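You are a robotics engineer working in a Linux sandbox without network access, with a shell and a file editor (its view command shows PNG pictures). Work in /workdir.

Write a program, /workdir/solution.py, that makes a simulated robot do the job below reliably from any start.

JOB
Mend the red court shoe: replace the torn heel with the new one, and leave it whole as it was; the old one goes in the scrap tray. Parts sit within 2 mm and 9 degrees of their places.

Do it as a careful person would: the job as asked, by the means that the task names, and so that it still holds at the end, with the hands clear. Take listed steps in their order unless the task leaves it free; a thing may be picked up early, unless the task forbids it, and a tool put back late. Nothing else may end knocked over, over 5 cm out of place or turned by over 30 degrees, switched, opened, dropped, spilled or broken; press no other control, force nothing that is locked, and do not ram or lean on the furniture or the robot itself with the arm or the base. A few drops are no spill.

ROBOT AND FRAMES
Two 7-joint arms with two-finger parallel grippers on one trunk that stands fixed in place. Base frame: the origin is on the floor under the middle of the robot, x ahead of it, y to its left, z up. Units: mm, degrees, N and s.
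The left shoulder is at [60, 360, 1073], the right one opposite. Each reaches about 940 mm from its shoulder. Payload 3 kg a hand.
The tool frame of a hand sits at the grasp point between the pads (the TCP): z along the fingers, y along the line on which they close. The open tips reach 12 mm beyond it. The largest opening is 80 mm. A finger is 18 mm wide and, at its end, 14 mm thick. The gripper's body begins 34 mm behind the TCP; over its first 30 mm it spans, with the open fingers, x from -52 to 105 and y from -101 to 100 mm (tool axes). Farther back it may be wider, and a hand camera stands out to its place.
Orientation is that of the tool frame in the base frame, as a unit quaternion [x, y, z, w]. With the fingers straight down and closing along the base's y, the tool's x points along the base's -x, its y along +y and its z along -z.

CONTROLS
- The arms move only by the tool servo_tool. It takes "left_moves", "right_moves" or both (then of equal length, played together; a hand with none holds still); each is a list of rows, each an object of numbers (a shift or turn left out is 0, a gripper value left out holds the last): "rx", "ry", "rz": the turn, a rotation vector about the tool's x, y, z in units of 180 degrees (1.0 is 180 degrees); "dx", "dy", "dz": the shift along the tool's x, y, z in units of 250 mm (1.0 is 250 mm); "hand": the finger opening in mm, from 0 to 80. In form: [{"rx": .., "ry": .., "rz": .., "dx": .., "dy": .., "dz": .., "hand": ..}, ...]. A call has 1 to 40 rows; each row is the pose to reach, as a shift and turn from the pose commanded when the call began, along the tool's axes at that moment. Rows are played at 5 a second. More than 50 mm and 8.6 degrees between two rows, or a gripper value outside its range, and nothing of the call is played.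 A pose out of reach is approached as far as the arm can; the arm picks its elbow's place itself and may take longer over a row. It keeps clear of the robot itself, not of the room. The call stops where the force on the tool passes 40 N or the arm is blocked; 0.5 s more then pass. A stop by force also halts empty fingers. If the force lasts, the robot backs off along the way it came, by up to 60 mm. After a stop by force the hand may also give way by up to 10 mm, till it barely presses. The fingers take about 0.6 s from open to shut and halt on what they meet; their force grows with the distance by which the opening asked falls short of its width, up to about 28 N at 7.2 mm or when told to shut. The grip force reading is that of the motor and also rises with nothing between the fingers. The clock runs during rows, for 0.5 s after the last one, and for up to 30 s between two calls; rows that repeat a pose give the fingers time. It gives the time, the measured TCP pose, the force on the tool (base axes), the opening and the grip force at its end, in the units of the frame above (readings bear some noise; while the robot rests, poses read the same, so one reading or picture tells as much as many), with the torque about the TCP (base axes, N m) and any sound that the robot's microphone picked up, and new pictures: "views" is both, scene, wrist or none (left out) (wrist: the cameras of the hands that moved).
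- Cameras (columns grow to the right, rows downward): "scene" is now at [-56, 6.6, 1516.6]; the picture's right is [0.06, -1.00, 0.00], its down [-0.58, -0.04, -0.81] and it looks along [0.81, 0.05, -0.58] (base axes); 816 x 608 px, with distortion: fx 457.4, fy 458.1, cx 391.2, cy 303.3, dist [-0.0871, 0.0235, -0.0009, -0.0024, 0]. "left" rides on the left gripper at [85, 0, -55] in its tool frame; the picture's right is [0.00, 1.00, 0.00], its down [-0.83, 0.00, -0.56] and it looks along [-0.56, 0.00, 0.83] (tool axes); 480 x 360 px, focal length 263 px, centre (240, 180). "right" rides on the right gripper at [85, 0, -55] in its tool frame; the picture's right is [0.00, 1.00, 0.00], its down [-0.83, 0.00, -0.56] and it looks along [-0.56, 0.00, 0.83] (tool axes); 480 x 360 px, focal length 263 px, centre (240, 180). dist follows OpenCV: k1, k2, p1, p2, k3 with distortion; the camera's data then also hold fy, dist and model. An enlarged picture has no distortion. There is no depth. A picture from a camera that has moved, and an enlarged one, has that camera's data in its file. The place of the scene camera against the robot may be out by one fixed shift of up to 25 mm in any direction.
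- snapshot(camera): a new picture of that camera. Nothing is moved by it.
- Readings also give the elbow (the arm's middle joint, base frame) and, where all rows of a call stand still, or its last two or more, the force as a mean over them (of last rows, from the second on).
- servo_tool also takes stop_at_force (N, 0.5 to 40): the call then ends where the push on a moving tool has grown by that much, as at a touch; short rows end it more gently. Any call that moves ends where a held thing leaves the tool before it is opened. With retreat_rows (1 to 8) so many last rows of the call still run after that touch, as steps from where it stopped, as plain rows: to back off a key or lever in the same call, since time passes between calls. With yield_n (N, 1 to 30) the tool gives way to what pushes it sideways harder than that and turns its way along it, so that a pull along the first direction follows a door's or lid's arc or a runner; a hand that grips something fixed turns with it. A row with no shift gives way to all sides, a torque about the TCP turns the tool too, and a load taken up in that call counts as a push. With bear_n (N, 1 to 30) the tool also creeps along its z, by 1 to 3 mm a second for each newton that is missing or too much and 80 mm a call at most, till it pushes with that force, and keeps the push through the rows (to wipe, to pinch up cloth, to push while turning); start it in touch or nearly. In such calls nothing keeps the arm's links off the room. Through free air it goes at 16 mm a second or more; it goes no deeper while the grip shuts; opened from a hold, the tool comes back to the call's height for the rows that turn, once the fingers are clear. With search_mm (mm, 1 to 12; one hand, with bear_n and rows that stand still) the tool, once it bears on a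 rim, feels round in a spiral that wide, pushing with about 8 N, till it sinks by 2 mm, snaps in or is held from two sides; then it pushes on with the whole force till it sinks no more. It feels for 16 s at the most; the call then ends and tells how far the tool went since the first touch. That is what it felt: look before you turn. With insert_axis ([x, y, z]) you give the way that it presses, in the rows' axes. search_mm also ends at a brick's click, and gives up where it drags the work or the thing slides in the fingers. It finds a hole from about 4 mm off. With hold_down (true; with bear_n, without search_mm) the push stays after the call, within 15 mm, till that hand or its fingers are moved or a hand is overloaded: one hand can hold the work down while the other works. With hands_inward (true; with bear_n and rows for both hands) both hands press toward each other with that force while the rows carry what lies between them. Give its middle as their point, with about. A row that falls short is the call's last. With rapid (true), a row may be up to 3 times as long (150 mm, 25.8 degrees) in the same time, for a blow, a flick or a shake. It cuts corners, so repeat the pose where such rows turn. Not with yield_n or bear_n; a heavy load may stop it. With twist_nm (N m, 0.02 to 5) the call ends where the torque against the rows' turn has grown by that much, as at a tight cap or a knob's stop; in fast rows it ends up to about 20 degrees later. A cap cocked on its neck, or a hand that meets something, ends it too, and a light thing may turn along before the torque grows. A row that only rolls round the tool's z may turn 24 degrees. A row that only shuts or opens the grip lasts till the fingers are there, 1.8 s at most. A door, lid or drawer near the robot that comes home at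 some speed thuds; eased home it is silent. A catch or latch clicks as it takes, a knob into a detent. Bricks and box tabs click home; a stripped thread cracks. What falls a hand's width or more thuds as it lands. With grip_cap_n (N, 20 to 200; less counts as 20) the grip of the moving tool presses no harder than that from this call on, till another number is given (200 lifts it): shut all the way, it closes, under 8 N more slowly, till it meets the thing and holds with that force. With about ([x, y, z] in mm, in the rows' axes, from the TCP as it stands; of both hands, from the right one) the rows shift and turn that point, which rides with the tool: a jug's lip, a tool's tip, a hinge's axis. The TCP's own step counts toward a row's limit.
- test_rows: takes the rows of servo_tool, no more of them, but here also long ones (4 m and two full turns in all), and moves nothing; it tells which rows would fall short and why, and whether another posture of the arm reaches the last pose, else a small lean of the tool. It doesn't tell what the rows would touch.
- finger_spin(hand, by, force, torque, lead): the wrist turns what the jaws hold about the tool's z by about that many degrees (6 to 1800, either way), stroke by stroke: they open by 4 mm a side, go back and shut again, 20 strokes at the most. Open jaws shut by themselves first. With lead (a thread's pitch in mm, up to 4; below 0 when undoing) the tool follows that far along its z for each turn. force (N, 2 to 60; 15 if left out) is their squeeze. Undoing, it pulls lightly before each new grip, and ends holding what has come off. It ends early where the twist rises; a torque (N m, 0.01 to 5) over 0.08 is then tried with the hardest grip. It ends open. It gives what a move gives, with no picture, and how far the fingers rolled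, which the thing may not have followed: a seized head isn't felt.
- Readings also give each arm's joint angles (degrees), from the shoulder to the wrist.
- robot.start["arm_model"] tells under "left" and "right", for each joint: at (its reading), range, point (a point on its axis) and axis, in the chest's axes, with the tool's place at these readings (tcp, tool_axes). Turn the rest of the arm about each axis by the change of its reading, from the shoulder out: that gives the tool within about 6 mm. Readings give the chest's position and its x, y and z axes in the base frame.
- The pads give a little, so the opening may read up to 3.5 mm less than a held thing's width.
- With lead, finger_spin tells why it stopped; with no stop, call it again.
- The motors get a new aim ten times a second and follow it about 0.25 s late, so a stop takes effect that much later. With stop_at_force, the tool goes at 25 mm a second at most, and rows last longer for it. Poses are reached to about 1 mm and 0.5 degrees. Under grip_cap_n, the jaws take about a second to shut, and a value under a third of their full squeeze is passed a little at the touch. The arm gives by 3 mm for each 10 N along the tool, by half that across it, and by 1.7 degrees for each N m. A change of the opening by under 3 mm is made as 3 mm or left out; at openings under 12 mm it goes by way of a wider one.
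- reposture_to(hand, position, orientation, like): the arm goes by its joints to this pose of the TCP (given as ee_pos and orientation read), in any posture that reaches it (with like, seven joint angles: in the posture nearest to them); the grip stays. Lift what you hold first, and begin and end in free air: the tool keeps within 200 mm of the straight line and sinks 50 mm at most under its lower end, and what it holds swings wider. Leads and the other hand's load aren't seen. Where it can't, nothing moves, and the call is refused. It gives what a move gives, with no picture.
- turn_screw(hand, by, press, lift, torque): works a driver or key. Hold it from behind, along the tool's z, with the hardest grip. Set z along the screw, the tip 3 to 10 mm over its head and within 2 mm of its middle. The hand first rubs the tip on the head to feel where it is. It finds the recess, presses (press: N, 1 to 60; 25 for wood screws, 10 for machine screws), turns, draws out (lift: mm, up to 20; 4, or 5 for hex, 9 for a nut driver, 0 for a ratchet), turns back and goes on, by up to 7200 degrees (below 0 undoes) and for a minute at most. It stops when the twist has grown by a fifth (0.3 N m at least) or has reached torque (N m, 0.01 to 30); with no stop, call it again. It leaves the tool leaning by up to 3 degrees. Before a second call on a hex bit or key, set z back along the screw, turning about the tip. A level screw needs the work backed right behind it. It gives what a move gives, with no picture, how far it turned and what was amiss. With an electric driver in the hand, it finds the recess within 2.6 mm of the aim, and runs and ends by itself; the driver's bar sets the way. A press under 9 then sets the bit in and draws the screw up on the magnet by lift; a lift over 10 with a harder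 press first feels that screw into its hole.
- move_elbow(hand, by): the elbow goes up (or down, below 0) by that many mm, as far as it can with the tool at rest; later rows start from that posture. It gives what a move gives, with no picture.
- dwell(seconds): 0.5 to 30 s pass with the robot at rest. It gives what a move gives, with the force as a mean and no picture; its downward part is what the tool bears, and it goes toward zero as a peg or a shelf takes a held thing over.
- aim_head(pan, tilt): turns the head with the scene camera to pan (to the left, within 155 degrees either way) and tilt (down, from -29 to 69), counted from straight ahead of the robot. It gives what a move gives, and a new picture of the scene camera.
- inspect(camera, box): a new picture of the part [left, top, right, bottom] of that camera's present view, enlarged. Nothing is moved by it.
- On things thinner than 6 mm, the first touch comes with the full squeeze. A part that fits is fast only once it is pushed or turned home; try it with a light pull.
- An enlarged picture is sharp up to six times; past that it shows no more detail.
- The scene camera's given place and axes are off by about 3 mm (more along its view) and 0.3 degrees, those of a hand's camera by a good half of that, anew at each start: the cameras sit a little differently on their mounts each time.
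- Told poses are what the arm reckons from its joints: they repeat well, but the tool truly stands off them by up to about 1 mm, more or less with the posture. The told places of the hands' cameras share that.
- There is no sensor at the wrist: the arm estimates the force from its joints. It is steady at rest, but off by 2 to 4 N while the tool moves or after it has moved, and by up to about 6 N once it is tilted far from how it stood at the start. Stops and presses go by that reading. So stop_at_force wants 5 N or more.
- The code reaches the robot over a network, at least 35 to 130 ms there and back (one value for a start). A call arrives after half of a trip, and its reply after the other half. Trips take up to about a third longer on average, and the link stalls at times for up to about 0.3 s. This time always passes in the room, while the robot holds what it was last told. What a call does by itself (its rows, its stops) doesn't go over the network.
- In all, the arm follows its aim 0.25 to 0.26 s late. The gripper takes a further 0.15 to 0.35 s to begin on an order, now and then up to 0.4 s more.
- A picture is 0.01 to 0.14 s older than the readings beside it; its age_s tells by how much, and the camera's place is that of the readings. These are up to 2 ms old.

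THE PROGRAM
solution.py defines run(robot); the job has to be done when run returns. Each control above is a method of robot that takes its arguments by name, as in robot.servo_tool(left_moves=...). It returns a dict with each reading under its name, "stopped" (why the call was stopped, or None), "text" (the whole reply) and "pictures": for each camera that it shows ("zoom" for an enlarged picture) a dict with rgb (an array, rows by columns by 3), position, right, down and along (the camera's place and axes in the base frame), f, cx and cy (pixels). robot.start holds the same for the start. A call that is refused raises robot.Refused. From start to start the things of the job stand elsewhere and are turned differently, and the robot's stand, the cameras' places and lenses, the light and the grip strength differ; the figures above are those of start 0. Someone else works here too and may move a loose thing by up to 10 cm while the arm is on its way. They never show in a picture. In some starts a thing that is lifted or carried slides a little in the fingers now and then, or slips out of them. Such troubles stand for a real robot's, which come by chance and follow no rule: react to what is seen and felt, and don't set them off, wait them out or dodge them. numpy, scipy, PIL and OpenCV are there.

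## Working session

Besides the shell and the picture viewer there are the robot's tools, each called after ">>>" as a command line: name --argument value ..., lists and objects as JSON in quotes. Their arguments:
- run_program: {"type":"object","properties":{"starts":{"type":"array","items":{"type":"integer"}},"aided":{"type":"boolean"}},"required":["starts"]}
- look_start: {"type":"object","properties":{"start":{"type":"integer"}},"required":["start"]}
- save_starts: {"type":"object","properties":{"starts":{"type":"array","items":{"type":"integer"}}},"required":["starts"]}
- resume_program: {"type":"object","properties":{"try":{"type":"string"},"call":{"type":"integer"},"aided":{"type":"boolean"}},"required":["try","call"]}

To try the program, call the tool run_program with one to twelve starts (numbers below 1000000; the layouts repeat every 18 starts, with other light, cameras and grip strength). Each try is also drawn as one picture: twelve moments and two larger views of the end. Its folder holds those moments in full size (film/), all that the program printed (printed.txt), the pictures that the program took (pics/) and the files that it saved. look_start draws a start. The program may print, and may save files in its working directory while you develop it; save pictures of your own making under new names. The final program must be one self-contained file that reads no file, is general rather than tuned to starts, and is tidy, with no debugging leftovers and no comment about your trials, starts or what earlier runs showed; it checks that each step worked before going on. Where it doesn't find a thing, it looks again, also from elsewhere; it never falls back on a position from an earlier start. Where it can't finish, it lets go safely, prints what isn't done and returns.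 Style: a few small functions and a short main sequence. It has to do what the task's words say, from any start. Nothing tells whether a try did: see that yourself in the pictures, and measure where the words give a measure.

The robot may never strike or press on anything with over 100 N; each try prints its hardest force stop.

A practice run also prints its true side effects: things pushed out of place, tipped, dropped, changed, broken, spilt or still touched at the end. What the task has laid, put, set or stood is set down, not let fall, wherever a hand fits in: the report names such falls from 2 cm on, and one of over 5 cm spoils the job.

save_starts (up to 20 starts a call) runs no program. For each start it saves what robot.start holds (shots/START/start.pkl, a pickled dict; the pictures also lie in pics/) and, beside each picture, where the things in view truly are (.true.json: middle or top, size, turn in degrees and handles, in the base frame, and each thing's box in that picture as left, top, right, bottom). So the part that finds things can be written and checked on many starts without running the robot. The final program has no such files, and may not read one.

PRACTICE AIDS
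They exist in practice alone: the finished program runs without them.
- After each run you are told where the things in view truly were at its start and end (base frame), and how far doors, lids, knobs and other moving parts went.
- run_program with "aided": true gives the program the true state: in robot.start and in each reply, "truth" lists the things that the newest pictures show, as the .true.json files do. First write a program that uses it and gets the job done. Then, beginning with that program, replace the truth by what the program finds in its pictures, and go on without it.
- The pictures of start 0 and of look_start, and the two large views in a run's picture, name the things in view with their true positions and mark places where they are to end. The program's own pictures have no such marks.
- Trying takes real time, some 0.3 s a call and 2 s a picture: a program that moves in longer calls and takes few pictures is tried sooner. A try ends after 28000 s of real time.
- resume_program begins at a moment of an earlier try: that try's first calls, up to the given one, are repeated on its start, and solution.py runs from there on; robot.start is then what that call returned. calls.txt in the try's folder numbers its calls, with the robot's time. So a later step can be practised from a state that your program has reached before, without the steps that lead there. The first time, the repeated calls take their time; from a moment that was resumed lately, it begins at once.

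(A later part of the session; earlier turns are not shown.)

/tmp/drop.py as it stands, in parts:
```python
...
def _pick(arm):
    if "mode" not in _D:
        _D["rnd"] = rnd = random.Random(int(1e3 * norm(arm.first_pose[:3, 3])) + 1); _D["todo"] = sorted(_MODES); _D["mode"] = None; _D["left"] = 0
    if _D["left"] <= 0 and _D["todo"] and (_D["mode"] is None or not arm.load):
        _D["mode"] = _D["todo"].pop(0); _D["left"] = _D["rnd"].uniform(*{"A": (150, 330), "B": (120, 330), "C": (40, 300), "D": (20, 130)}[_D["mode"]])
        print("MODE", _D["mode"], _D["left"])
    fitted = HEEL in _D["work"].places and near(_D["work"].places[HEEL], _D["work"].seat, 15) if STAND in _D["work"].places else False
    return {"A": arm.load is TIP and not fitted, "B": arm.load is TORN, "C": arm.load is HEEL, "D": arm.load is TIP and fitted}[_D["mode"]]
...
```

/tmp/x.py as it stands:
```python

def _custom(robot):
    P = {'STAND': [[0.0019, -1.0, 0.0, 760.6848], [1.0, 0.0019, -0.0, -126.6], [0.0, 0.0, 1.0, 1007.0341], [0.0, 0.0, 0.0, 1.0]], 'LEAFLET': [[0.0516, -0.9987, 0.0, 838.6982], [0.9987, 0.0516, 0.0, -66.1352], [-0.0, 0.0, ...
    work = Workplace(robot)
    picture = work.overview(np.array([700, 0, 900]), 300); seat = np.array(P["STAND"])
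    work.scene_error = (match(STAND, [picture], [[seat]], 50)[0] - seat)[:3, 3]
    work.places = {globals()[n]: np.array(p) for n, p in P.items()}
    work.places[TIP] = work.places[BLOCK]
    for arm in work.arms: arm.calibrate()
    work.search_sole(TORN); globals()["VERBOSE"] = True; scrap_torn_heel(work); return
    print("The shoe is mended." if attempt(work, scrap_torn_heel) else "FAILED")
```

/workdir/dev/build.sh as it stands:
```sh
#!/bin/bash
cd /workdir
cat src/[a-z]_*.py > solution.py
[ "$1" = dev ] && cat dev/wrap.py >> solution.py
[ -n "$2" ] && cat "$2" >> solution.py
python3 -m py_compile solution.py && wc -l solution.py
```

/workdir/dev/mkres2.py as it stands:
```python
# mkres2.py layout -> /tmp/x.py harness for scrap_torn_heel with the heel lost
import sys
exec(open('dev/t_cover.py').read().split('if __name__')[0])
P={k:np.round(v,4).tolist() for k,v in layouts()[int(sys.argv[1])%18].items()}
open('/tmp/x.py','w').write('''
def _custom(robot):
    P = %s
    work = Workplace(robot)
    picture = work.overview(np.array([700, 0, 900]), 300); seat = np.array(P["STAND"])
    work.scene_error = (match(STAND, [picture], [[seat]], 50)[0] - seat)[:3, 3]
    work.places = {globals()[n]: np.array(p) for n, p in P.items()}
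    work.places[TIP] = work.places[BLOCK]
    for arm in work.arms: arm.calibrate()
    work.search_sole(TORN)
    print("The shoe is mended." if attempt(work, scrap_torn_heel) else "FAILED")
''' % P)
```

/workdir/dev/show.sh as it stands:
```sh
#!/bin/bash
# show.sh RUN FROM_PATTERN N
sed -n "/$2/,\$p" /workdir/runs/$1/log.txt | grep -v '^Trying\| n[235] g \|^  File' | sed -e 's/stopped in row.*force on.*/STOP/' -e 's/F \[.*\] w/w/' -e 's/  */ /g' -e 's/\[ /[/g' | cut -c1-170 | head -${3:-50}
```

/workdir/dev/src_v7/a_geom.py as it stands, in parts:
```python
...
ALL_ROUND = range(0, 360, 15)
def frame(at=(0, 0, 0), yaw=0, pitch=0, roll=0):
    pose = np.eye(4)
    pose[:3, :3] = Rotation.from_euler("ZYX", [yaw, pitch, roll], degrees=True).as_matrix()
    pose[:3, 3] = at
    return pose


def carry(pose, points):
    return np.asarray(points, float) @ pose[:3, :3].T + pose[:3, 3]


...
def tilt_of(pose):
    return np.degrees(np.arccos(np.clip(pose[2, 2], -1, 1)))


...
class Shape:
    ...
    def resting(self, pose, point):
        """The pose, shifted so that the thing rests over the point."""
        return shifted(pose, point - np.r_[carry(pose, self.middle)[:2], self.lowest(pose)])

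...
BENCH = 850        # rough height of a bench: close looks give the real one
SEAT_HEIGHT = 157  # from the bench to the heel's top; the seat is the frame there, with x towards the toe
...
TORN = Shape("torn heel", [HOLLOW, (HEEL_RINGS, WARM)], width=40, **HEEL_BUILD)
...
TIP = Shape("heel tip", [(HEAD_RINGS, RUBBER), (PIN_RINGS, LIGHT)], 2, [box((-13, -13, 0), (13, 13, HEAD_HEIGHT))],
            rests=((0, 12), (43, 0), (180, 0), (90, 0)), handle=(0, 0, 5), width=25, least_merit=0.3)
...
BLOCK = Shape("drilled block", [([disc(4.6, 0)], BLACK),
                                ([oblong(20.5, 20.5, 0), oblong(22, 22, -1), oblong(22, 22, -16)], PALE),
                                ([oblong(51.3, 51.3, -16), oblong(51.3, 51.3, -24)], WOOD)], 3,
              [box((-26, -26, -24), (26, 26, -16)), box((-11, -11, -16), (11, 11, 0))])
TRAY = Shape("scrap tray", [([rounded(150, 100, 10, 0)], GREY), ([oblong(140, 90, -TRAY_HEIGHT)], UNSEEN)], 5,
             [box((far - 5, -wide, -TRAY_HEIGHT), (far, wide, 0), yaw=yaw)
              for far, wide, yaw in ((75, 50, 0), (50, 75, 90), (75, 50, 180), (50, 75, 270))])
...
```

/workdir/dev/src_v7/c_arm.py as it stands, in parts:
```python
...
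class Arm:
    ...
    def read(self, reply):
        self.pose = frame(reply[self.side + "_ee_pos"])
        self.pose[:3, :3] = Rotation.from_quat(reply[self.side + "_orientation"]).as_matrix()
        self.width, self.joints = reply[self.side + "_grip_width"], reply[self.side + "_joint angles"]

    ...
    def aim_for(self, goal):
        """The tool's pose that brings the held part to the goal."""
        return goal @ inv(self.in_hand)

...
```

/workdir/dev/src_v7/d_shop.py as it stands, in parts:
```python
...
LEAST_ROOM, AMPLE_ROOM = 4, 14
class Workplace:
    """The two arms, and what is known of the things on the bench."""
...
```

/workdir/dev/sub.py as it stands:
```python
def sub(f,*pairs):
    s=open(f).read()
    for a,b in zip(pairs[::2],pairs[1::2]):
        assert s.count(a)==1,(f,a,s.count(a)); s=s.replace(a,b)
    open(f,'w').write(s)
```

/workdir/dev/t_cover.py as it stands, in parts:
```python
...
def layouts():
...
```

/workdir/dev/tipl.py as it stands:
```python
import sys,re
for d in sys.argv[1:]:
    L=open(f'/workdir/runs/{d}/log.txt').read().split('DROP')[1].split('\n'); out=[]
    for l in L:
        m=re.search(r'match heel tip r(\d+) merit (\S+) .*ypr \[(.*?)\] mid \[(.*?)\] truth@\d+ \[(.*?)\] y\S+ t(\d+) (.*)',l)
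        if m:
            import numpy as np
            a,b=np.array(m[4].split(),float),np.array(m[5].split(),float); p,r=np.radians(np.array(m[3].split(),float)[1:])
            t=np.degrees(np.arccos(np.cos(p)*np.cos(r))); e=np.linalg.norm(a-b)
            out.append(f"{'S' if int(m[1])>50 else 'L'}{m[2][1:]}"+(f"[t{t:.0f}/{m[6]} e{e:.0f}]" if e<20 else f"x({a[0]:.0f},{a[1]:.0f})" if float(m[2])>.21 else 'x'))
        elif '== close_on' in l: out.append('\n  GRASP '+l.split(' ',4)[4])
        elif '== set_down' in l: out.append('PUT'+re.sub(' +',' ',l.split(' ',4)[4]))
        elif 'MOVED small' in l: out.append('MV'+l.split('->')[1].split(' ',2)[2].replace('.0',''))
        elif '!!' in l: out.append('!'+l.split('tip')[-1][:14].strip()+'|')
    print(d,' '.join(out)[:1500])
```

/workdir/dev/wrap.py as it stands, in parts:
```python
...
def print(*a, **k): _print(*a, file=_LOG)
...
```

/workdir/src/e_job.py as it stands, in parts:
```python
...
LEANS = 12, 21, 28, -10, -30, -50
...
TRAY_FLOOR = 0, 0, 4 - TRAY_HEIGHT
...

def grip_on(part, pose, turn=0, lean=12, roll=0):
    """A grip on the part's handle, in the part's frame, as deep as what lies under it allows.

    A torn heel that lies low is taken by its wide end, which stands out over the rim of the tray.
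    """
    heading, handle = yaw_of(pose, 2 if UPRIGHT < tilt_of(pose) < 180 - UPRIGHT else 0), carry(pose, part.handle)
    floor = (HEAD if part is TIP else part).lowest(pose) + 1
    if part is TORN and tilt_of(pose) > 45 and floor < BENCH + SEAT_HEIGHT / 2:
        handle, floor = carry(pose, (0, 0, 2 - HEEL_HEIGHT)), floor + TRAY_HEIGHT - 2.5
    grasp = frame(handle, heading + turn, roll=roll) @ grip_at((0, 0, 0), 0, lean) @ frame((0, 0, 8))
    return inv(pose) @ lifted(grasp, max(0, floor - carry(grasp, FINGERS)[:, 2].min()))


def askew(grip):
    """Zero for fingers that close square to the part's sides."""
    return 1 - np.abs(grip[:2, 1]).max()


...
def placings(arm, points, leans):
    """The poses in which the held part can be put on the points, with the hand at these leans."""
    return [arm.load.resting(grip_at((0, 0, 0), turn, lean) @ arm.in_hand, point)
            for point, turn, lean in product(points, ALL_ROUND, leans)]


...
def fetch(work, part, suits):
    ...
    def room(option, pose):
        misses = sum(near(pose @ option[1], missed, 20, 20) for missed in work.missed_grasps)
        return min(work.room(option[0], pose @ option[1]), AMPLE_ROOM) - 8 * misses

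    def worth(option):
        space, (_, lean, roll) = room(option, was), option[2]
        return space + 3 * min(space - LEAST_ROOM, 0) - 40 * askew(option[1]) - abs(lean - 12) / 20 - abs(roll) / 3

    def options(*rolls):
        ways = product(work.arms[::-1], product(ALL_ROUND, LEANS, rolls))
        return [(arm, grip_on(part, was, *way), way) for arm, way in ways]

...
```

```bash
cd /workdir; cat > dev/t_waist.py <<'EOF'
exec(open('dev/t_cover.py').read().split('if __name__')[0])
for n,P in sorted(layouts().items()):
    w=Workplace(R); w.places={globals()[k]:v for k,v in P.items()}; w.handled=TORN; w.places[TIP]=w.places[BLOCK]; a=w.right; a.load=TORN
    out=[]
    for z in 1000,850:
        for turn,lean in (0,12),(180,12),(0,21),(180,21),(0,-10),(180,-10),(180,-30):
            p=TORN.resting(frame(pitch=108),np.array([700,0,z])); a.in_hand=inv(grip_on(TORN,p,turn,lean))
            out.append(round(max(w.room(a,a.aim_for(g)) for g in placings(a,[carry(w.places[TRAY],TRAY_FLOOR)],[lean]))))
    print(n,out[:7],out[7:])
EOF
python3 dev/t_waist.py
```

```text
0 [14, 24, 15, 17, 19, 9, 10] [23, 10, 24, 15, 15, 14, 17]
1 [21, 24, 14, 17, 13, 15, 8] [22, 14, 24, 21, 20, 10, 20]
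2 [21, 24, 15, 18, 13, 20, 10] [24, 16, 25, 22, 22, 11, 18]
3 [21, 24, 15, 18, 12, 14, 7] [23, 12, 25, 22, 21, 9, 19]
4 [13, 24, 14, 17, -1, 5, -4] [22, 4, 23, 14, 17, 5, 17]
5 [20, 24, 14, 17, 18, 23, 10] [21, 17, 23, 20, 19, 13, 23]
6 [19, 24, 13, 17, 13, 15, 10] [21, 13, 22, 18, 18, 13, 21]
7 [17, 24, 13, 17, 6, 9, 5] [20, 8, 22, 17, 18, 9, 15]
8 [19, 24, 14, 17, 16, 13, 10] [21, 13, 23, 18, 19, 12, 16]
9 [21, 24, 15, 18, 20, 20, 10] [23, 17, 25, 22, 21, 14, 18]
10 [20, 24, 14, 17, 12, 17, 9] [22, 15, 23, 20, 19, 9, 16]
11 [20, 24, 14, 17, 12, 17, 8] [21, 16, 22, 20, 19, 9, 15]
12 [9, 15, 5, 12, 7, 2, 5] [12, 5, 16, 10, 12, 8, 9]
13 [20, 24, 14, 17, 14, 20, 10] [22, 19, 23, 20, 20, 10, 20]
14 [18, 24, 14, 17, 8, 11, 7] [22, 9, 24, 17, 20, 10, 15]
15 [16, 24, 14, 17, 18, 9, 10] [22, 10, 24, 17, 15, 13, 16]
17 [19, 24, 13, 17, 15, 14, 10] [20, 14, 22, 19, 18, 14, 22]
```

```bash
cd /workdir; python3 - <<'EOF'
exec(open('dev/sub.py').read())
sub('src/e_job.py','''    if part is TORN and tilt_of(pose) > 45 and floor < BENCH + SEAT_HEIGHT / 2:''','''    if by_rim:''',
'''A torn heel that lies low is taken by its wide end, which stands out over the rim of the tray.''','''A heel that lies can also be taken by the rim of its wide end, which stands out over the walls of the tray.''',
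'''def grip_on(part, pose, turn=0, lean=12, roll=0):''','''def grip_on(part, pose, turn=0, lean=12, roll=0, by_rim=False):''',
'''        space, (_, lean, roll) = room(option, was), option[2]
        return space + 3 * min(space - LEAST_ROOM, 0) - 40 * askew(option[1]) - abs(lean - 12) / 20 - abs(roll) / 3
''','''        space, (_, lean, roll, by_rim) = room(option, was), option[2]
        awkward = 40 * askew(option[1]) + abs(lean - 12) / 20 + abs(roll) / 3 + 10 * by_rim
        return space + 3 * min(space - LEAST_ROOM, 0) - awkward
''',
'''        ways = product(work.arms[::-1], product(ALL_ROUND, LEANS, rolls))
''','''        by_rim = {False, part is TORN and tilt_of(was) > 45}
        ways = product(work.arms[::-1], product(ALL_ROUND, LEANS, rolls, by_rim))
''')
EOF
sed -i 's/"B": (120, 330)/"B": (60, 330)/' dev/drop.py; dev/mk.sh B scrap_torn_heel; sed -e 's/match heel tip/match (?:torn heel|heel lying on the sole)/' -e 's/MOVED small/MOVED torn/' -e "s/l.split('tip')/l.split('torn heel')/" -e 's/ truth@\\d+ \\\[(\.\*?)\\\] y\\S+ t(\\d+) (\.\*)/(?: truth@\\d+ \\[(.*?)\\] y\\S+ t(\\d+))?/' -e 's/np.array(m\[5\].split(),float)/np.array((m[5] or m[4]).split(),float)/' dev/tipl.py > dev/tornl.py; cat dev/tornl.py | sed -n 5,9p
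```

```text
1121 solution.py
        m=re.search(r'match (?:torn heel|heel lying on the sole) r(\d+) merit (\S+) .*ypr \[(.*?)\] mid \[(.*?)\](?: truth@\d+ \[(.*?)\] y\S+ t(\d+))?',l)
        if m:
            import numpy as np
            a,b=np.array(m[4].split(),float),np.array((m[5] or m[4]).split(),float); p,r=np.radians(np.array(m[3].split(),float)[1:])
            t=np.degrees(np.arccos(np.cos(p)*np.cos(r))); e=np.linalg.norm(a-b)
```

>>> run_program --starts '[0,2,4,7,9,11,12,14]' --aided true

```text
start 0: the program ran to its end; ended at 683 s after 256 calls; force stops 0; side effects: none; picture: runs/078_start0/film.png
truly, at the start (base frame, mm): new heel middle [657.0, 96.0, 873.0], turned -39.0 degrees; small heel tip middle [761.0, -126.0, 1006.0], turned 90.0 degrees; torn heel middle [761.0, -126.0, 984.0], turned 90.0 degrees; scrap tray top [700.0, -228.0, 854.0], turned -93.0 degrees; red court shoe middle [762.0, -35.0, 945.0], turned 90.0 degrees; scrap tray middle [700.0, -228.0, 864.0], turned -93.0 degrees
truly, at the end (base frame, mm): new heel middle [657.0, 96.0, 873.0], turned -39.0 degrees; small heel tip middle [662.0, -54.0, 872.0], turned 15.0 degrees; torn heel middle [700.0, 202.0, 873.0], turned 118.0 degrees; scrap tray top [657.0, 222.0, 854.0], turned -80.0 degrees; scrap tray middle [657.0, 222.0, 864.0], turned -80.0 degrees; red court shoe middle [762.0, -35.0, 945.0], turned 90.0 degrees; top stock chest drawer middle [755.0, 50.0, 723.0], slid to 0.0 (shut 0.0, open 343.0); drilled block middle [663.0, -54.0, 862.0], turned -57.0 degrees; leaflet middle [940.0, -48.0, 983.0], turned -91.0 degrees; second stock chest drawer middle [755.0, 50.0, 547.0], slid to 0.0 (shut 0.0, open 343.0)
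truly, parts that move: top stock chest drawer slides from 0 (shut) to 343 (open) mm: 0 at the start, 0 to 0 on the way, 0 at the end; second stock chest drawer slides from 0 (shut) to 343 (open) mm: 0 at the start, 0 to 0 on the way, 0 at the end

start 2: the program ran to its end; ended at 161 s after 77 calls; force stops 0; side effects: re worn was dropped, not set down; picture: runs/078_start2/film.png
truly, at the start (base frame, mm): new heel middle [614.0, 83.0, 873.0], turned 123.0 degrees; small heel tip middle [711.0, -76.0, 1006.0], turned 90.0 degrees; torn heel middle [711.0, -76.0, 984.0], turned 90.0 degrees; scrap tray top [665.0, -190.0, 854.0], turned -91.0 degrees; red court shoe middle [712.0, 15.0, 945.0], turned 90.0 degrees; scrap tray middle [665.0, -190.0, 864.0], turned -91.0 degrees; drilled block middle [620.0, -58.0, 862.0], turned -76.0 degrees; leaflet middle [880.0, 48.0, 983.0], turned -88.0 degrees
truly, at the end (base frame, mm): new heel middle [614.0, 83.0, 873.0], turned 123.0 degrees; small heel tip middle [620.0, -58.0, 872.0], turned 16.0 degrees; torn heel middle [662.0, -190.0, 877.0], turned -152.0 degrees; scrap tray top [665.0, -190.0, 854.0], turned -91.0 degrees; scrap tray middle [665.0, -190.0, 864.0], turned -91.0 degrees; drilled block middle [620.0, -58.0, 862.0], turned -76.0 degrees; red court shoe middle [712.0, 15.0, 945.0], turned 90.0 degrees; leaflet middle [880.0, 48.0, 983.0], turned -88.0 degrees; top stock chest drawer middle [705.0, 100.0, 723.0], slid to 0.0 (shut 0.0, open 343.0)
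truly, parts that move: top stock chest drawer slides from 0 (shut) to 343 (open) mm: 0 at the start, 0 to 0 on the way, 0 at the end; second stock chest drawer slides from 0 (shut) to 343 (open) mm: 0 at the start, 0 to 0 on the way, 0 at the end

start 4: the program ran to its end; ended at 213 s after 89 calls; force stops 0; side effects: none; picture: runs/078_start4/film.png
truly, at the start (base frame, mm): new heel middle [676.0, 137.0, 873.0], turned -27.0 degrees; small heel tip middle [711.0, -176.0, 1006.0], turned 90.0 degrees; torn heel middle [711.0, -176.0, 984.0], turned 90.0 degrees; scrap tray top [702.0, -279.0, 854.0], turned -86.0 degrees; scrap tray middle [702.0, -279.0, 864.0], turned -86.0 degrees; red court shoe middle [712.0, -85.0, 945.0], turned 90.0 degrees; drilled block middle [606.0, -144.0, 862.0], turned -67.0 degrees
truly, at the end (base frame, mm): new heel middle [676.0, 137.0, 873.0], turned -27.0 degrees; small heel tip middle [606.0, -144.0, 872.0], turned 15.0 degrees; torn heel middle [677.0, -297.0, 874.0], turned 57.0 degrees; scrap tray top [702.0, -280.0, 854.0], turned -86.0 degrees; scrap tray middle [702.0, -280.0, 864.0], turned -86.0 degrees; drilled block middle [607.0, -144.0, 862.0], turned -67.0 degrees; red court shoe middle [712.0, -85.0, 945.0], turned 90.0 degrees; leaflet middle [899.0, -102.0, 983.0], turned -90.0 degrees; top stock chest drawer middle [705.0, 0.0, 723.0], slid to 0.0 (shut 0.0, open 343.0)
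truly, parts that move: top stock chest drawer slides from 0 (shut) to 343 (open) mm: 0 at the start, 0 to 0 on the way, 0 at the end; second stock chest drawer slides from 0 (shut) to 343 (open) mm: 0 at the start, 0 to 0 on the way, 0 at the end

start 7: the program ran to its end; ended at 249 s after 108 calls; force stops 0; side effects: re worn was dropped, not set down; picture: runs/078_start7/film.png
truly, at the start (base frame, mm): new heel middle [639.0, 225.0, 873.0], turned 131.0 degrees; small heel tip middle [711.0, -77.0, 1006.0], turned 90.0 degrees; torn heel middle [711.0, -76.0, 984.0], turned 90.0 degrees; scrap tray top [674.0, -186.0, 854.0], turned -97.0 degrees; scrap tray middle [674.0, -186.0, 864.0], turned -97.0 degrees; red court shoe middle [712.0, 15.0, 945.0], turned 90.0 degrees
truly, at the end (base frame, mm): new heel middle [639.0, 225.0, 873.0], turned 131.0 degrees; small heel tip middle [607.0, 46.0, 872.0], turned 15.0 degrees; torn heel middle [633.0, -169.0, 873.0], turned 162.0 degrees; scrap tray top [675.0, -185.0, 854.0], turned -97.0 degrees; red court shoe middle [712.0, 15.0, 945.0], turned 90.0 degrees; leaflet middle [878.0, -21.0, 983.0], turned -90.0 degrees; drilled block middle [607.0, 46.0, 862.0], turned -67.0 degrees; scrap tray middle [675.0, -185.0, 864.0], turned -97.0 degrees; top stock chest drawer middle [705.0, 100.0, 723.0], slid to 0.0 (shut 0.0, open 343.0)
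truly, parts that move: top stock chest drawer slides from 0 (shut) to 343 (open) mm: 0 at the start, 0 to 0 on the way, 0 at the end; second stock chest drawer slides from 0 (shut) to 343 (open) mm: 0 at the start, 0 to 0 on the way, 0 at the end

start 9: the program ran to its end; ended at 159 s after 75 calls; force stops 0; side effects: none; picture: runs/078_start9/film.png
truly, at the start (base frame, mm): new heel middle [683.0, 289.0, 873.0], turned 65.0 degrees; small heel tip middle [711.0, -27.0, 1006.0], turned 90.0 degrees; torn heel middle [711.0, -26.0, 984.0], turned 90.0 degrees; scrap tray top [637.0, -130.0, 854.0], turned -91.0 degrees; red court shoe middle [712.0, 65.0, 945.0], turned 90.0 degrees; drilled block middle [602.0, 101.0, 862.0], turned -69.0 degrees; scrap tray middle [637.0, -130.0, 864.0], turned -91.0 degrees
truly, at the end (base frame, mm): new heel middle [683.0, 289.0, 873.0], turned 65.0 degrees; small heel tip middle [602.0, 101.0, 872.0], turned 15.0 degrees; torn heel middle [637.0, -131.0, 877.0], turned 88.0 degrees; scrap tray top [637.0, -130.0, 854.0], turned -91.0 degrees; scrap tray middle [637.0, -130.0, 864.0], turned -91.0 degrees; red court shoe middle [712.0, 65.0, 945.0], turned 90.0 degrees; drilled block middle [602.0, 101.0, 862.0], turned -69.0 degrees; top stock chest drawer middle [705.0, 150.0, 723.0], slid to 0.0 (shut 0.0, open 343.0); leaflet middle [887.0, 147.0, 983.0], turned -93.0 degrees
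truly, parts that move: top stock chest drawer slides from 0 (shut) to 343 (open) mm: 0 at the start, 0 to 0 on the way, 0 at the end; second stock chest drawer slides from 0 (shut) to 343 (open) mm: 0 at the start, 0 to 0 on the way, 0 at the end

start 11: the program ran to its end; ended at 186 s after 91 calls; force stops 0; side effects: re worn is still touched; re scrap is still touched; re worn was dropped, not set down; picture: runs/078_start11/film.png
truly, at the start (base frame, mm): new heel middle [719.0, 189.0, 873.0], turned 87.0 degrees; small heel tip middle [761.0, -77.0, 1006.0], turned 90.0 degrees; torn heel middle [761.0, -76.0, 984.0], turned 90.0 degrees; scrap tray top [722.0, -192.0, 854.0], turned -96.0 degrees; red court shoe middle [762.0, 15.0, 945.0], turned 90.0 degrees; scrap tray middle [722.0, -192.0, 864.0], turned -96.0 degrees; drilled block middle [667.0, 3.0, 862.0], turned -89.0 degrees
truly, at the end (base frame, mm): new heel middle [719.0, 189.0, 873.0], turned 87.0 degrees; small heel tip middle [666.0, 4.0, 872.0], turned 0.0 degrees; torn heel middle [415.0, -462.0, 1194.0], turned 93.0 degrees; scrap tray middle [441.0, -498.0, 1171.0], turned -106.0 degrees; red court shoe middle [762.0, 15.0, 945.0], turned 90.0 degrees; drilled block middle [666.0, 4.0, 862.0], turned -88.0 degrees
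truly, parts that move: top stock chest drawer slides from 0 (shut) to 343 (open) mm: 0 at the start, 0 to 0 on the way, 0 at the end; second stock chest drawer slides from 0 (shut) to 343 (open) mm: 0 at the start, 0 to 0 on the way, 0 at the end

start 12: the program ran to its end; ended at 154 s after 75 calls; force stops 0; side effects: none; picture: runs/078_start12/film.png
truly, at the start (base frame, mm): new heel middle [710.0, 162.0, 873.0], turned 54.0 degrees; small heel tip middle [761.0, -127.0, 1006.0], turned 90.0 degrees; torn heel middle [761.0, -126.0, 984.0], turned 90.0 degrees; scrap tray top [736.0, -233.0, 854.0], turned -94.0 degrees; red court shoe middle [762.0, -35.0, 945.0], turned 90.0 degrees; drilled block middle [649.0, -98.0, 862.0], turned -83.0 degrees; leaflet middle [931.0, -50.0, 983.0], turned -89.0 degrees; scrap tray middle [736.0, -233.0, 864.0], turned -94.0 degrees
truly, at the end (base frame, mm): new heel middle [710.0, 162.0, 873.0], turned 54.0 degrees; small heel tip middle [648.0, -98.0, 872.0], turned 30.0 degrees; torn heel middle [735.0, -234.0, 877.0], turned 44.0 degrees; scrap tray top [736.0, -233.0, 854.0], turned -94.0 degrees; scrap tray middle [736.0, -233.0, 864.0], turned -94.0 degrees; drilled block middle [649.0, -98.0, 862.0], turned -83.0 degrees; red court shoe middle [762.0, -36.0, 945.0], turned 90.0 degrees; leaflet middle [931.0, -50.0, 983.0], turned -89.0 degrees; top stock chest drawer middle [755.0, 50.0, 723.0], slid to 0.0 (shut 0.0, open 343.0)
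truly, parts that move: top stock chest drawer slides from 0 (shut) to 343 (open) mm: 0 at the start, 0 to 0 on the way, 0 at the end; second stock chest drawer slides from 0 (shut) to 343 (open) mm: 0 at the start, 0 to 0 on the way, 0 at the end

start 14: the program ran to its end; ended at 196 s after 89 calls; force stops 0; side effects: re worn was dropped, not set down; picture: runs/078_start14/film.png
truly, at the start (base frame, mm): new heel middle [678.0, 219.0, 873.0], turned -96.0 degrees; small heel tip middle [711.0, -76.0, 1006.0], turned 90.0 degrees; torn heel middle [711.0, -76.0, 984.0], turned 90.0 degrees; scrap tray top [670.0, -181.0, 854.0], turned -87.0 degrees; scrap tray middle [670.0, -181.0, 864.0], turned -87.0 degrees; red court shoe middle [712.0, 15.0, 945.0], turned 90.0 degrees
truly, at the end (base frame, mm): new heel middle [678.0, 219.0, 873.0], turned -96.0 degrees; small heel tip middle [612.0, -2.0, 872.0], turned 15.0 degrees; torn heel middle [657.0, -188.0, 873.0], turned 170.0 degrees; scrap tray top [655.0, -185.0, 854.0], turned -93.0 degrees; scrap tray middle [655.0, -185.0, 864.0], turned -93.0 degrees; drilled block middle [612.0, -2.0, 862.0], turned -79.0 degrees; red court shoe middle [712.0, 15.0, 945.0], turned 90.0 degrees; leaflet middle [870.0, -9.0, 983.0], turned -91.0 degrees; top stock chest drawer middle [705.0, 100.0, 723.0], slid to 0.0 (shut 0.0, open 343.0)
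truly, parts that move: top stock chest drawer slides from 0 (shut) to 343 (open) mm: 0 at the start, 0 to 0 on the way, 0 at the end; second stock chest drawer slides from 0 (shut) to 343 (open) mm: 0 at the start, 0 to 0 on the way, 0 at the end
```

```bash
cd /workdir; python3 dev/tornl.py 078_start{0,2,4,7,9,11,12,14} | cut -c1-600
```

```text
078_start0 !slipped out o| 
  GRASP right turn 0 lean 12 world 89 12 room 9 !| S.46x(768,-263) L.27[t109/107 e1] !lies otherwis| L.37[t102/107 e3] 
  GRASP right turn 132 lean 72 world -171 -30 room 4 PUT[675.6 204.5 867.5] ypr [ 61.7 -7.4 -101.8] !is hard to ge| L.25[t109/108 e1] !lies otherwis| L.16[t109/108 e3] !is not found| S.27[t111/108 e3] S.15x S.10x S.27[t136/108 e8] S.13x S.13x S.38[t108/108 e15] MV[697, 208, 873] y83 t107 L.26[t108/107 e0] !lies otherwis| L.48[t107/107 e1] 
  GRASP left turn -110 lean 120 world -176 12 room 14 PUT[674.5 187.4 862.4] ypr [ 107.9 -7.5 -107.5] !is hard to ge| L.35[t108/107 e1] !lies otherwis| L.29x(730,208) !lies otherwis| L.18[t103/107 e11] !is not found| S.44x(730,209) L.15[t108/107 e9] !is not found| S.19x S.15x S.18x S.15[t107/107 e15] S.12x S.15x S.14[t138/107 e7] S.18[t112/107 e15] L.05[t102/None e0] L.18[t119/107 e4] !is not found| S.21x S.17x S.15x S.17x S.11x S.16x S.16x S.14x L.04[t112/None e0] L.27[t100/107 e6] !lies otherwis| L.16x !is not found| S.42x(732,209) L.15[t108/107 e10] !is not found| S.17[t111/107 e18] S.20x S
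078_start2 !slipped out o| 
  GRASP right turn 0 lean 12 world 89 12 room 9 !| S.33x(643,-213) L.28[t27/27 e2] !lies otherwis| L.65[t26/27 e1] 
  GRASP right turn -177 lean 38 world 2 12 room 15 PUT[ 674.5 -185.4 906.2] ypr [-153.6 -25.5 1.7] MV[662, -190, 877] y-152 t0 L.58[t0/0 e1]
078_start4 !slipped out o| 
  GRASP right turn 0 lean 12 world 90 12 room 9 !| S.41[t113/108 e4] L.57[t107/108 e1] !lies otherwis| L.28[t105/108 e8] !lies otherwis| L.71[t108/108 e1] !lies otherwis| L.23[t115/108 e18] !lies otherwis| L.21x !lies otherwis| L.37[t109/108 e12] !lies otherwis| L.32[t109/108 e6] !lies otherwis| L.33[t101/108 e8] !lies otherwis|
078_start7 !slipped out o| 
  GRASP right turn 0 lean 12 world 89 12 room 9 !| S.25x(610,-176) S.20[t107/107 e8] S.07x S.12x S.25[t105/107 e8] S.18[t106/107 e10] S.11x S.13x L.06[t103/None e0] L.18[t109/107 e13] !is not found| S.13x S.11x S.03x S.12x S.11x S.12x S.13x S.12x L.04[t98/None e0] !is not to be|
078_start9 !slipped out o| 
  GRASP right turn 0 lean 12 world 90 12 room 9 !| S.60[t0/0 e9] L.59[t0/0 e1] 
  GRASP right turn 0 lean 12 world 92 12 room 32 PUT[ 637.1 -131.1 899.3] ypr [89.8 -0. -0.2] L.68[t0/0 e1]
078_start11 !slipped out o| 
  GRASP right turn 0 lean 12 world 91 12 room 9 !| S.35[t107/107 e9] L.22[t101/107 e15] !lies otherwis| L.27[t112/107 e3] !lies otherwis| L.23[t107/107 e0] 
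  GRASP right turn 81 lean 119 world 5 12 room 9 !!! Setback| !down|
078_start12 !slipped out o| 
  GRASP right turn 0 lean 12 world 90 12 room 9 !| S.55[t0/0 e10] L.57[t0/0 e1] 
  GRASP right turn 0 lean 21 world 46 21 room 18 PUT[ 735.4 -234.6 899.2] ypr [45.1 0. -0. ] L.58[t0/0 e1]
078_start14 !slipped out o| 
  GRASP right turn 0 lean 12 world 90 12 room 9 !| S.62[t110/107 e7] L.43[t97/107 e9] 
  GRASP right turn 62 lean 125 world -9 28 room -3 MV[654, -202, 873] y67 t107 PUT[608.3 77.9 872.5] ypr [74.3 -5.9 96.8] !is hard to ge| L.27[t107/107 e1] !lies otherwis| L.47[t107/107 e1] 
  GRASP right turn 80 lean 119 world -10 12 room 27 PUT[ 660.5 -162.3 865.9] ypr [162.4 -9.5 107. ] L.59[t107/107 e1]
```

```bash
cd /workdir; grep -H "DROP at" runs/078_start*/log.txt | cut -c1-90; grep -l "slipped" runs/0*/printed.txt | tr '\n' ' '; grep -c . runs/075_start108/calls.txt; grep -n dwell runs/075_start10[689]/calls.txt runs/075_start117/calls.txt runs/060_start89/calls.txt; echo 'def run(robot):
    robot.dwell(seconds=1)' > solution.py
```

```text
runs/078_start0/log.txt:   DROP at [ 648.  -234.4 1022.7] ypr [ 89.6 -12.1  -0. ]
runs/078_start11/log.txt:   DROP at [ 731.6 -116.8 1060.1] ypr [ 90.7 -12.1   0. ]
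runs/078_start12/log.txt:   DROP at [ 729.4 -239.9  978.4] ypr [ 45.2 -12.    0.2]
runs/078_start14/log.txt:   DROP at [ 616.5 -186.6 1048. ] ypr [ 89.9 -12.    0. ]
runs/078_start2/log.txt:   DROP at [ 678.4 -116.3 1059.3] ypr [ 89.2 -12.1  -0.2]
runs/078_start4/log.txt:   DROP at [ 647.2 -283.8  998.1] ypr [ 90.  -11.9   0.1]
runs/078_start7/log.txt:   DROP at [ 619.3 -187.6 1048.6] ypr [ 90.1 -11.8   0.1]
runs/078_start9/log.txt:   DROP at [ 629.3 -138.7  977.7] ypr [ 89.9 -11.9   0.1]
runs/012_start7/printed.txt runs/012_start8/printed.txt runs/013_start12/printed.txt runs/013_start7/printed.txt runs/013_start8/printed.txt runs/016_start28/printed.txt runs/016_start30/printed.txt runs/018_start21/printed.txt runs/029_start55/printed.txt runs/057_start73/printed.txt runs/057_start76/printed.txt runs/057_start81/printed.txt runs/058_start73/printed.txt runs/058_start76/printed.txt runs/059_start73/printed.txt runs/059_start76/printed.txt runs/059_start81/printed.txt runs/060_start89/printed.txt runs/065_start94/printed.txt runs/075_start106/printed.txt runs/075_start107/printed.txt runs/075_start108/printed.txt runs/075_start109/printed.txt runs/075_start117/printed.txt runs/076_start107/printed.txt 110
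runs/075_start106/calls.txt:61:61 129.7 s dwell
runs/075_start108/calls.txt:40:40 86.0 s dwell
runs/075_start109/calls.txt:74:74 161.8 s dwell
runs/075_start117/calls.txt:62:62 128.1 s dwell
runs/060_start89/calls.txt:49:49 93.8 s dwell
```

>>> resume_program --try "060_start89" --call 49

```text
start 89: the program ran to its end; ended at 95 s after 1 calls; force stops 0; side effects: re worn on the floor; re worn was dropped, not set down; picture: runs/079_start89/film.png
truly, at the start (base frame, mm): new heel middle [767.0, 153.0, 873.0], turned -15.0 degrees; small heel tip middle [761.0, -126.0, 1006.0], turned 90.0 degrees; torn heel middle [761.0, -126.0, 984.0], turned 90.0 degrees; scrap tray top [711.0, -236.0, 854.0], turned -84.0 degrees; red court shoe middle [762.0, -35.0, 945.0], turned 90.0 degrees
truly, at the end (base frame, mm): new heel middle [767.0, 153.0, 873.0], turned -15.0 degrees; small heel tip middle [657.0, -108.0, 872.0], turned 30.0 degrees; torn heel middle [481.0, -112.0, 23.0], turned 103.0 degrees; scrap tray top [711.0, -236.0, 854.0], turned -84.0 degrees; red court shoe middle [762.0, -35.0, 945.0], turned 90.0 degrees; scrap tray middle [711.0, -236.0, 864.0], turned -84.0 degrees; drilled block middle [657.0, -108.0, 862.0], turned -78.0 degrees; leaflet middle [930.0, -67.0, 983.0], turned -92.0 degrees; top stock chest drawer middle [755.0, 50.0, 723.0], slid to 0.0 (shut 0.0, open 343.0)
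truly, parts that move: top stock chest drawer slides from 0 (shut) to 343 (open) mm: 0 at the start, 0 to 0 on the way, 0 at the end; second stock chest drawer slides from 0 (shut) to 343 (open) mm: 0 at the start, 0 to 0 on the way, 0 at the end
```

>>> resume_program --try "075_start106" --call 61

```text
start 106: the program ran to its end; ended at 131 s after 1 calls; force stops 0; side effects: none; picture: runs/080_start106/film.png
truly, at the start (base frame, mm): new heel middle [671.0, 118.0, 873.0], turned 171.0 degrees; small heel tip middle [761.0, -27.0, 1006.0], turned 90.0 degrees; torn heel middle [761.0, -26.0, 984.0], turned 90.0 degrees; scrap tray top [715.0, -127.0, 854.0], turned -91.0 degrees
truly, at the end (base frame, mm): new heel middle [664.0, 157.0, 873.0], turned 176.0 degrees; small heel tip middle [657.0, -20.0, 872.0], turned 30.0 degrees; torn heel middle [716.0, -128.0, 877.0], turned 89.0 degrees; scrap tray top [715.0, -127.0, 854.0], turned -91.0 degrees; red court shoe middle [762.0, 64.0, 945.0], turned 90.0 degrees; drilled block middle [657.0, -20.0, 862.0], turned -109.0 degrees; top stock chest drawer middle [755.0, 150.0, 723.0], slid to 0.0 (shut 0.0, open 343.0); leaflet middle [936.0, 76.0, 983.0], turned -94.0 degrees; scrap tray middle [715.0, -127.0, 864.0], turned -91.0 degrees; second stock chest drawer middle [755.0, 150.0, 547.0], slid to 0.0 (shut 0.0, open 343.0)
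truly, parts that move: top stock chest drawer slides from 0 (shut) to 343 (open) mm: 0 at the start, 0 to 0 on the way, 0 at the end; second stock chest drawer slides from 0 (shut) to 343 (open) mm: 0 at the start, 0 to 0 on the way, 0 at the end
```

>>> resume_program --try "075_start107" --call 49

```text
start 107: the program ran to its end; ended at 110 s after 1 calls; force stops 0; side effects: none; picture: runs/081_start107/film.png
truly, at the start (base frame, mm): new heel middle [767.0, 153.0, 873.0], turned -15.0 degrees; small heel tip middle [761.0, -127.0, 1006.0], turned 90.0 degrees; torn heel middle [761.0, -126.0, 984.0], turned 90.0 degrees; scrap tray top [710.0, -236.0, 854.0], turned -84.0 degrees
truly, at the end (base frame, mm): new heel middle [767.0, 153.0, 873.0], turned -15.0 degrees; small heel tip middle [657.0, -109.0, 872.0], turned 16.0 degrees; torn heel middle [770.0, -85.0, 992.0], turned 125.0 degrees; scrap tray top [710.0, -236.0, 854.0], turned -84.0 degrees
```

```bash
cd /workdir; grep -H "left the tool" runs/0*/log.txt | sed -e 's/stopped in row.*//' -e 's/F \[.*\] w/w/' -e 's/  */ /g' -e 's/runs\///; s/\/log.txt//' | cut -c1-100 | head -50
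```

```text
012_start7: #73 t137 l n19 g [ 644.2 172.8 1075.4] w 0.0 
012_start8: #28 t63 r n5 g [616.9 21.7 933.5] w 0.0 
013_start12: #33 t48 l n5 g [703.1 178.3 940.6] w 0.0 
013_start7: #22 t32 l n5 g [620.3 289.1 940.6] w 0.0 
016_start28: #57 t116 l n6 g [687.4 215.3 940.5] w 0.0 
016_start30: #67 t131 l n6 g [706.1 165.3 940.4] w 0.0 
018_start21: #76 t181 r n7 g [ 712.5 -32.5 1065.2] w 0.0 
019_start22: #57 t106 r n6 g [675.3 137.5 940.3] w 0.0 
020_start31: #54 t94 r n10 g [ 710.2 -77.9 1072.9] w 0.0 
028_start46: #27 t51 r n14 g [ 625.7 -18.7 1024.9] w 0.0 
028_start51: #96 t182 l n26 g [ 711.8 172. 1078. ] w 0.0 
033_start60: #45 t84 r n13 g [ 761.1 -77.2 1029.4] w 0.0 
033_start67: #48 t90 r n10 g [ 604.4 -188.9 1051.8] w 0.0 
037_start0: #27 t56 r n17 g [648.1 -7.7 954.9] w 0.0 
037_start12: #63 t125 r n10 g [ 728.8 -241. 952.8] w 0.0 
037_start7: #39 t79 r n13 g [ 710.9 -77. 1047.1] w 0.0 
038_start16: #84 t162 r n11 g [650.9 168. 948. ] w 0.0 
038_start16: #155 t283 r n10 g [641.5 70.6 949. ] w 16.6 
039_start12: #39 t79 r n13 g [ 762.2 -128.5 1047.7] w 0.0 
039_start5: #61 t124 r n10 g [727.6 179.1 948.4] w 0.0 
045_start3: #65 t132 r n37 g5 [ 711. -28.7 1061. ] w 0.0 
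045_start7: #94 t194 l n5 g [ 712.2 -71.9 1062.8] w 0.0 
046_start0: #59 t122 r n10 g [654.8 96.6 945.5] w 0.0 
047_start17: #39 t84 r n12 g [ 760.2 -127.2 1065.2] w 0.0 
047_start17: #964 t1735 r n13 g [ 676. -67.5 1054.8] w 0.0 
050_start21: #40 t87 r n9 g [ 623.5 -141.4 1038.8] w 12.2 
052_start27: #38 t184 r n5 g [ 681.4 -117.5 892.2] w 0.0 
058_start73: #21 t41 l n10 g [721. 235.5 950.5] w 22.1 
058_start73: #34 t64 l n7 g [725.4 235.7 918.5] w 0.0 
058_start73: #58 t109 l n10 g [728.9 240.3 926.8] w 5.1 
058_start73: #95 t181 l n10 g [727.6 232.6 936.8] w 0.0 
059_start73: #34 t65 l n10 g [722.1 234.5 923.3] w 0.0 
059_start73: #71 t134 l n10 g [727.7 232.7 931.3] w 10.9 
059_start73: #95 t178 l n10 g [730.1 231.9 938. ] w 4.8 
059_start76: #104 t208 l n7 g [615. 118. 927.2] w 0.0 
059_start81: #24 t46 l n24 g6 [681.6 288. 917.5] w 0.0 
059_start81: #100 t199 l n10 g [683. 287.3 930.8] w 20.3 
061_start89: #69 t132 l n6 g [692.8 195.4 918. ] w 0.0 
076_start107: #18 t139 r n10 g [ 781.7 -104.5 1059.3] w 0.0 
078_start7: #39 t85 r n13 g [ 711.5 -76.6 1029.4] w 0.0 
```

>>> resume_program --try "033_start67" --call 49

```text
start 67: the program ran to its end; ended at 94 s after 1 calls; force stops 0; side effects: re worn was dropped, not set down; picture: runs/082_start67/film.png
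truly, at the start (base frame, mm): new heel middle [627.0, 203.0, 873.0], turned 150.0 degrees; small heel tip middle [711.0, -76.0, 1006.0], turned 90.0 degrees; torn heel middle [711.0, -76.0, 984.0], turned 90.0 degrees; scrap tray top [675.0, -190.0, 854.0], turned -87.0 degrees; scrap tray middle [675.0, -190.0, 864.0], turned -87.0 degrees; red court shoe middle [712.0, 15.0, 945.0], turned 90.0 degrees
truly, at the end (base frame, mm): new heel middle [627.0, 203.0, 873.0], turned 150.0 degrees; small heel tip middle [614.0, 40.0, 872.0], turned 15.0 degrees; torn heel middle [627.0, -209.0, 874.0], turned -108.0 degrees; scrap tray top [675.0, -191.0, 854.0], turned -86.0 degrees; scrap tray middle [675.0, -191.0, 864.0], turned -86.0 degrees; red court shoe middle [712.0, 15.0, 945.0], turned 90.0 degrees; drilled block middle [614.0, 39.0, 862.0], turned -104.0 degrees; leaflet middle [871.0, -4.0, 983.0], turned -89.0 degrees; top stock chest drawer middle [705.0, 100.0, 723.0], slid to 0.0 (shut 0.0, open 343.0)
truly, parts that move: top stock chest drawer slides from 0 (shut) to 343 (open) mm: 0 at the start, 0 to 0 on the way, 0 at the end; second stock chest drawer slides from 0 (shut) to 343 (open) mm: 0 at the start, 0 to 0 on the way, 0 at the end
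```

>>> resume_program --try "028_start51" --call 97

```text
start 51: the program ran to its end; ended at 186 s after 1 calls; force stops 0; side effects: re worn was dropped, not set down; picture: runs/083_start51/film.png
truly, at the start (base frame, mm): new heel middle [738.0, 201.0, 873.0], turned -55.0 degrees; small heel tip middle [761.0, -77.0, 1006.0], turned 90.0 degrees; torn heel middle [761.0, -76.0, 984.0], turned 90.0 degrees; scrap tray top [703.0, -177.0, 854.0], turned -94.0 degrees; red court shoe middle [762.0, 15.0, 945.0], turned 90.0 degrees
truly, at the end (base frame, mm): new heel middle [699.0, 210.0, 873.0], turned 24.0 degrees; small heel tip middle [643.0, -54.0, 872.0], turned 29.0 degrees; torn heel middle [736.0, -174.0, 873.0], turned 169.0 degrees; scrap tray top [701.0, -177.0, 854.0], turned -92.0 degrees; red court shoe middle [762.0, 15.0, 945.0], turned 90.0 degrees; top stock chest drawer middle [755.0, 100.0, 723.0], slid to 0.0 (shut 0.0, open 343.0); drilled block middle [643.0, -54.0, 862.0], turned -90.0 degrees; leaflet middle [940.0, 38.0, 983.0], turned -92.0 degrees
truly, parts that move: top stock chest drawer slides from 0 (shut) to 343 (open) mm: 0 at the start, 0 to 0 on the way, 0 at the end; second stock chest drawer slides from 0 (shut) to 343 (open) mm: 0 at the start, 0 to 0 on the way, 0 at the end
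```

```bash
cd /workdir; python3 dev/mkres2.py 67; sed -i '/work.search_sole(TORN)/d' /tmp/x.py; dev/build.sh dev /tmp/x.py
```

```text
1103 solution.py
```

>>> resume_program --try "033_start67" --call 49 --aided true

```text
start 67: the program ran to its end; ended at 418 s after 154 calls; force stops 0; side effects: re worn was dropped, not set down; picture: runs/084_start67/film.png
truly, at the start (base frame, mm): new heel middle [627.0, 203.0, 873.0], turned 150.0 degrees; small heel tip middle [711.0, -76.0, 1006.0], turned 90.0 degrees; torn heel middle [711.0, -76.0, 984.0], turned 90.0 degrees; scrap tray top [675.0, -190.0, 854.0], turned -87.0 degrees; scrap tray middle [675.0, -190.0, 864.0], turned -87.0 degrees; red court shoe middle [712.0, 15.0, 945.0], turned 90.0 degrees
truly, at the end (base frame, mm): new heel middle [627.0, 203.0, 873.0], turned 150.0 degrees; small heel tip middle [614.0, 40.0, 872.0], turned 15.0 degrees; torn heel middle [675.0, -192.0, 874.0], turned -90.0 degrees; scrap tray top [675.0, -191.0, 854.0], turned -86.0 degrees; scrap tray middle [675.0, -191.0, 864.0], turned -86.0 degrees; red court shoe middle [712.0, 15.0, 945.0], turned 90.0 degrees; drilled block middle [614.0, 39.0, 862.0], turned -104.0 degrees; leaflet middle [871.0, -4.0, 983.0], turned -89.0 degrees; top stock chest drawer middle [705.0, 100.0, 723.0], slid to 0.0 (shut 0.0, open 343.0)
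truly, parts that move: top stock chest drawer slides from 0 (shut) to 343 (open) mm: 0 at the start, 0 to 0 on the way, 0 at the end; second stock chest drawer slides from 0 (shut) to 343 (open) mm: 0 at the start, 0 to 0 on the way, 0 at the end
```

```bash
cd /workdir; sed -i "s/\.split('DROP')\[1\]/.split('DROP')[-1]/" dev/tornl.py; python3 dev/tornl.py 084_start67; tail -3 runs/084_start67/log.txt
```

```text
084_start67 S.16[t122/107 e12] S.30[t106/107 e16] S.10x S.09x S.27x(647,-214) S.13x S.12x S.09x L.05[t73/None e0] L.19[t127/107 e5] !is not found| S.14x S.13x S.06x S.08x S.09x S.15x S.11x S.09x L.03[t106/None e0] !!! Setback| L.11x !is not found| S.15x S.14x S.09x S.09x S.12[t108/107 e10] S.13x S.10x S.09x L.04[t73/None e0] L.05x !is not found| S.09x S.16[t108/107 e10] S.10x S.09x S.15[t108/107 e12] S.12x S.11x S.10x L.04[t104/None e0] L.23[t109/107 e3] !lies otherwis| L.23x(633,-186) !lies otherwis| L.48[t109/107 e1] !lies otherwis| L.49[t110/107 e2] 
  GRASP right turn -180 lean -120 world 72 -10 room 4 !| L.50[t109/107 e2] 
  GRASP right turn -180 lean -97 world 72 12 room 7 PUT[ 675.2 -212.5 865. ] ypr [-88.8 -70.5 178.9] L.53[t109/107 e1]
 match torn heel r30 merit 0.53 2s [ 675.4 -212.6  865.2] ypr [ -91.3  -71.  -178.8] mid [ 675.4 -191.1  873.4] truth@151 [ 675. -192.  874.] y-90 t107 [62, 63]
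The shoe is mended.
calls 151 time 418.0
```

```bash
cd /workdir; dev/show.sh 028_start51 '== scrap' 16; echo; dev/show.sh 033_start67 '== scrap' 12; echo;  dev/show.sh 037_start12 '== scrap' 40 | grep -v match
```

```text
== scrap_torn_heel #43 t76
== close_on #44 t80 right turn 0 lean 12 world 90 12
 #46 t84 r n13 g6 [761.6 -76.2 1008. ] w 57.8 
 #48 t90 HELD torn heel [5.1 0.1 22.9 0. 0.1] hand z 1074
 DROP at [743.7 -94.2 1070.8] ypr [89.9 -12.1 -0.1]
 #50 t93 r n4 g [743.7 -94.1 1070.8] w 43.7 
 #50 t93 HELD torn heel [119.6 7.8 176.7 109. 79.1] hand z 1071
 !! Setback the torn heel slipped out of the right hand
== scrap_torn_heel #51 t95
== close_on #52 t96 right turn 0 lean 12 world 90 12
 #54 t100 r n13 g6 [761.1 -76.5 1007.4] w 58.3 
 !! Setback the fingers did not get hold of the torn heel
== scrap_torn_heel #57 t106
 match torn heel r100 merit 0.19 2s [776.6 -171. 864.6] ypr [164.5 70.1 157. ] mid [754.7 -174.2 871.1] truth@60 [736. -174. 873.] y169 t109 [14]
 match torn heel r100 merit 0.10 1s [766.8 -182.2 863.2] ypr [0.5 -54.3 136.2] mid [753.6 -166.5 873.5] truth@62 [736. -174. 873.] y169 t109 [15]
 match torn heel r100 merit 0.07 1s [653.5 -107.5 864.6] ypr [34.5 79.9 -165. ] mid [675. -100. 867.8] truth@64 [736. -174. 873.] y169 t109 [16]

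== scrap_torn_heel #42 t74
== close_on #43 t78 right turn 0 lean 12 world 90 12
 #45 t82 r n12 g6 [711.6 -77.8 1007.3] w 57.7 
 #47 t88 HELD torn heel [3.3 0.3 23.3 0. -0.2] hand z 1074
 #48 t90 r n10 g [604.4 -188.9 1051.8] w 0.0 stopped in row 8 (right hand): the held thing left the tool; the comma ['heard: thud']
 #48 t90 HELD torn heel [55.7 -21.5 169.8 108. 141.8] hand z 1052
 !! Setback the torn heel slipped out of the right hand
== scrap_torn_heel #50 t94
== close_on #51 t96 right turn 0 lean 12 world 90 12
 #53 t100 r n13 g6 [711.7 -78.6 1008. ] w 57.5 
 !! Setback the fingers did not get hold of the torn heel
== scrap_torn_heel #56 t107

== scrap_torn_heel #34 t64
== close_on #35 t67 right turn 0 lean 12 world 91 12
 #37 t72 r n13 g6 [762.4 -128.2 1007.3] w 79.8 
 #39 t77 HELD torn heel [3. 0.2 23. 0. -0.7] hand z 1073
 DROP at [729.6 -240.9 985.9] ypr [60. -12.1 0. ]
 #43 t83 r n4 g [729.5 -241.3 986. ] w 43.4 
 #43 t83 HELD torn heel [20.2 0.9 107.1 0. -1. ] hand z 986
 !! Setback the torn heel slipped out of the right hand
== scrap_torn_heel #46 t89
== close_on #47 t91 right turn 0 lean 12 world 91 12
 #49 t95 r n12 g6 [762.2 -127.8 1006.8] w 79.8 
 !! Setback the fingers did not get hold of the torn heel
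== scrap_torn_heel #52 t102
== close_on #59 t116 right turn 0 lean 12 world 61 12
 #61 t121 r n12 g6 [729.5 -241.4 900.6] w 80.1 
 #63 t125 r n10 g [728.8 -241. 952.8] w 0.0 stopped in row 8 (right hand): the held thing left the tool; the comma 
 #63 t125 HELD torn heel [9.6 -1.2 75.5 0. -0.4] hand z 953
 !! Setback the torn heel slipped out of the right hand
== scrap_torn_heel #65 t128
== close_on #69 t132 right turn 0 lean 12 world 60 12
 #71 t137 r n12 g6 [733.2 -238.8 900.5] w 79.8 
 #73 t142 HELD torn heel [2.6 0.3 23.1 0. 0. ] hand z 966
== set_down #77 t145 [735.4 -234.4 899.2] ypr [60.1 0. 0.1]
 #79 t151 r n24 g6 [735.2 -234.9 900.6] w 29.4 STOP
The shoe is mended.
calls 85 time 157.8
```

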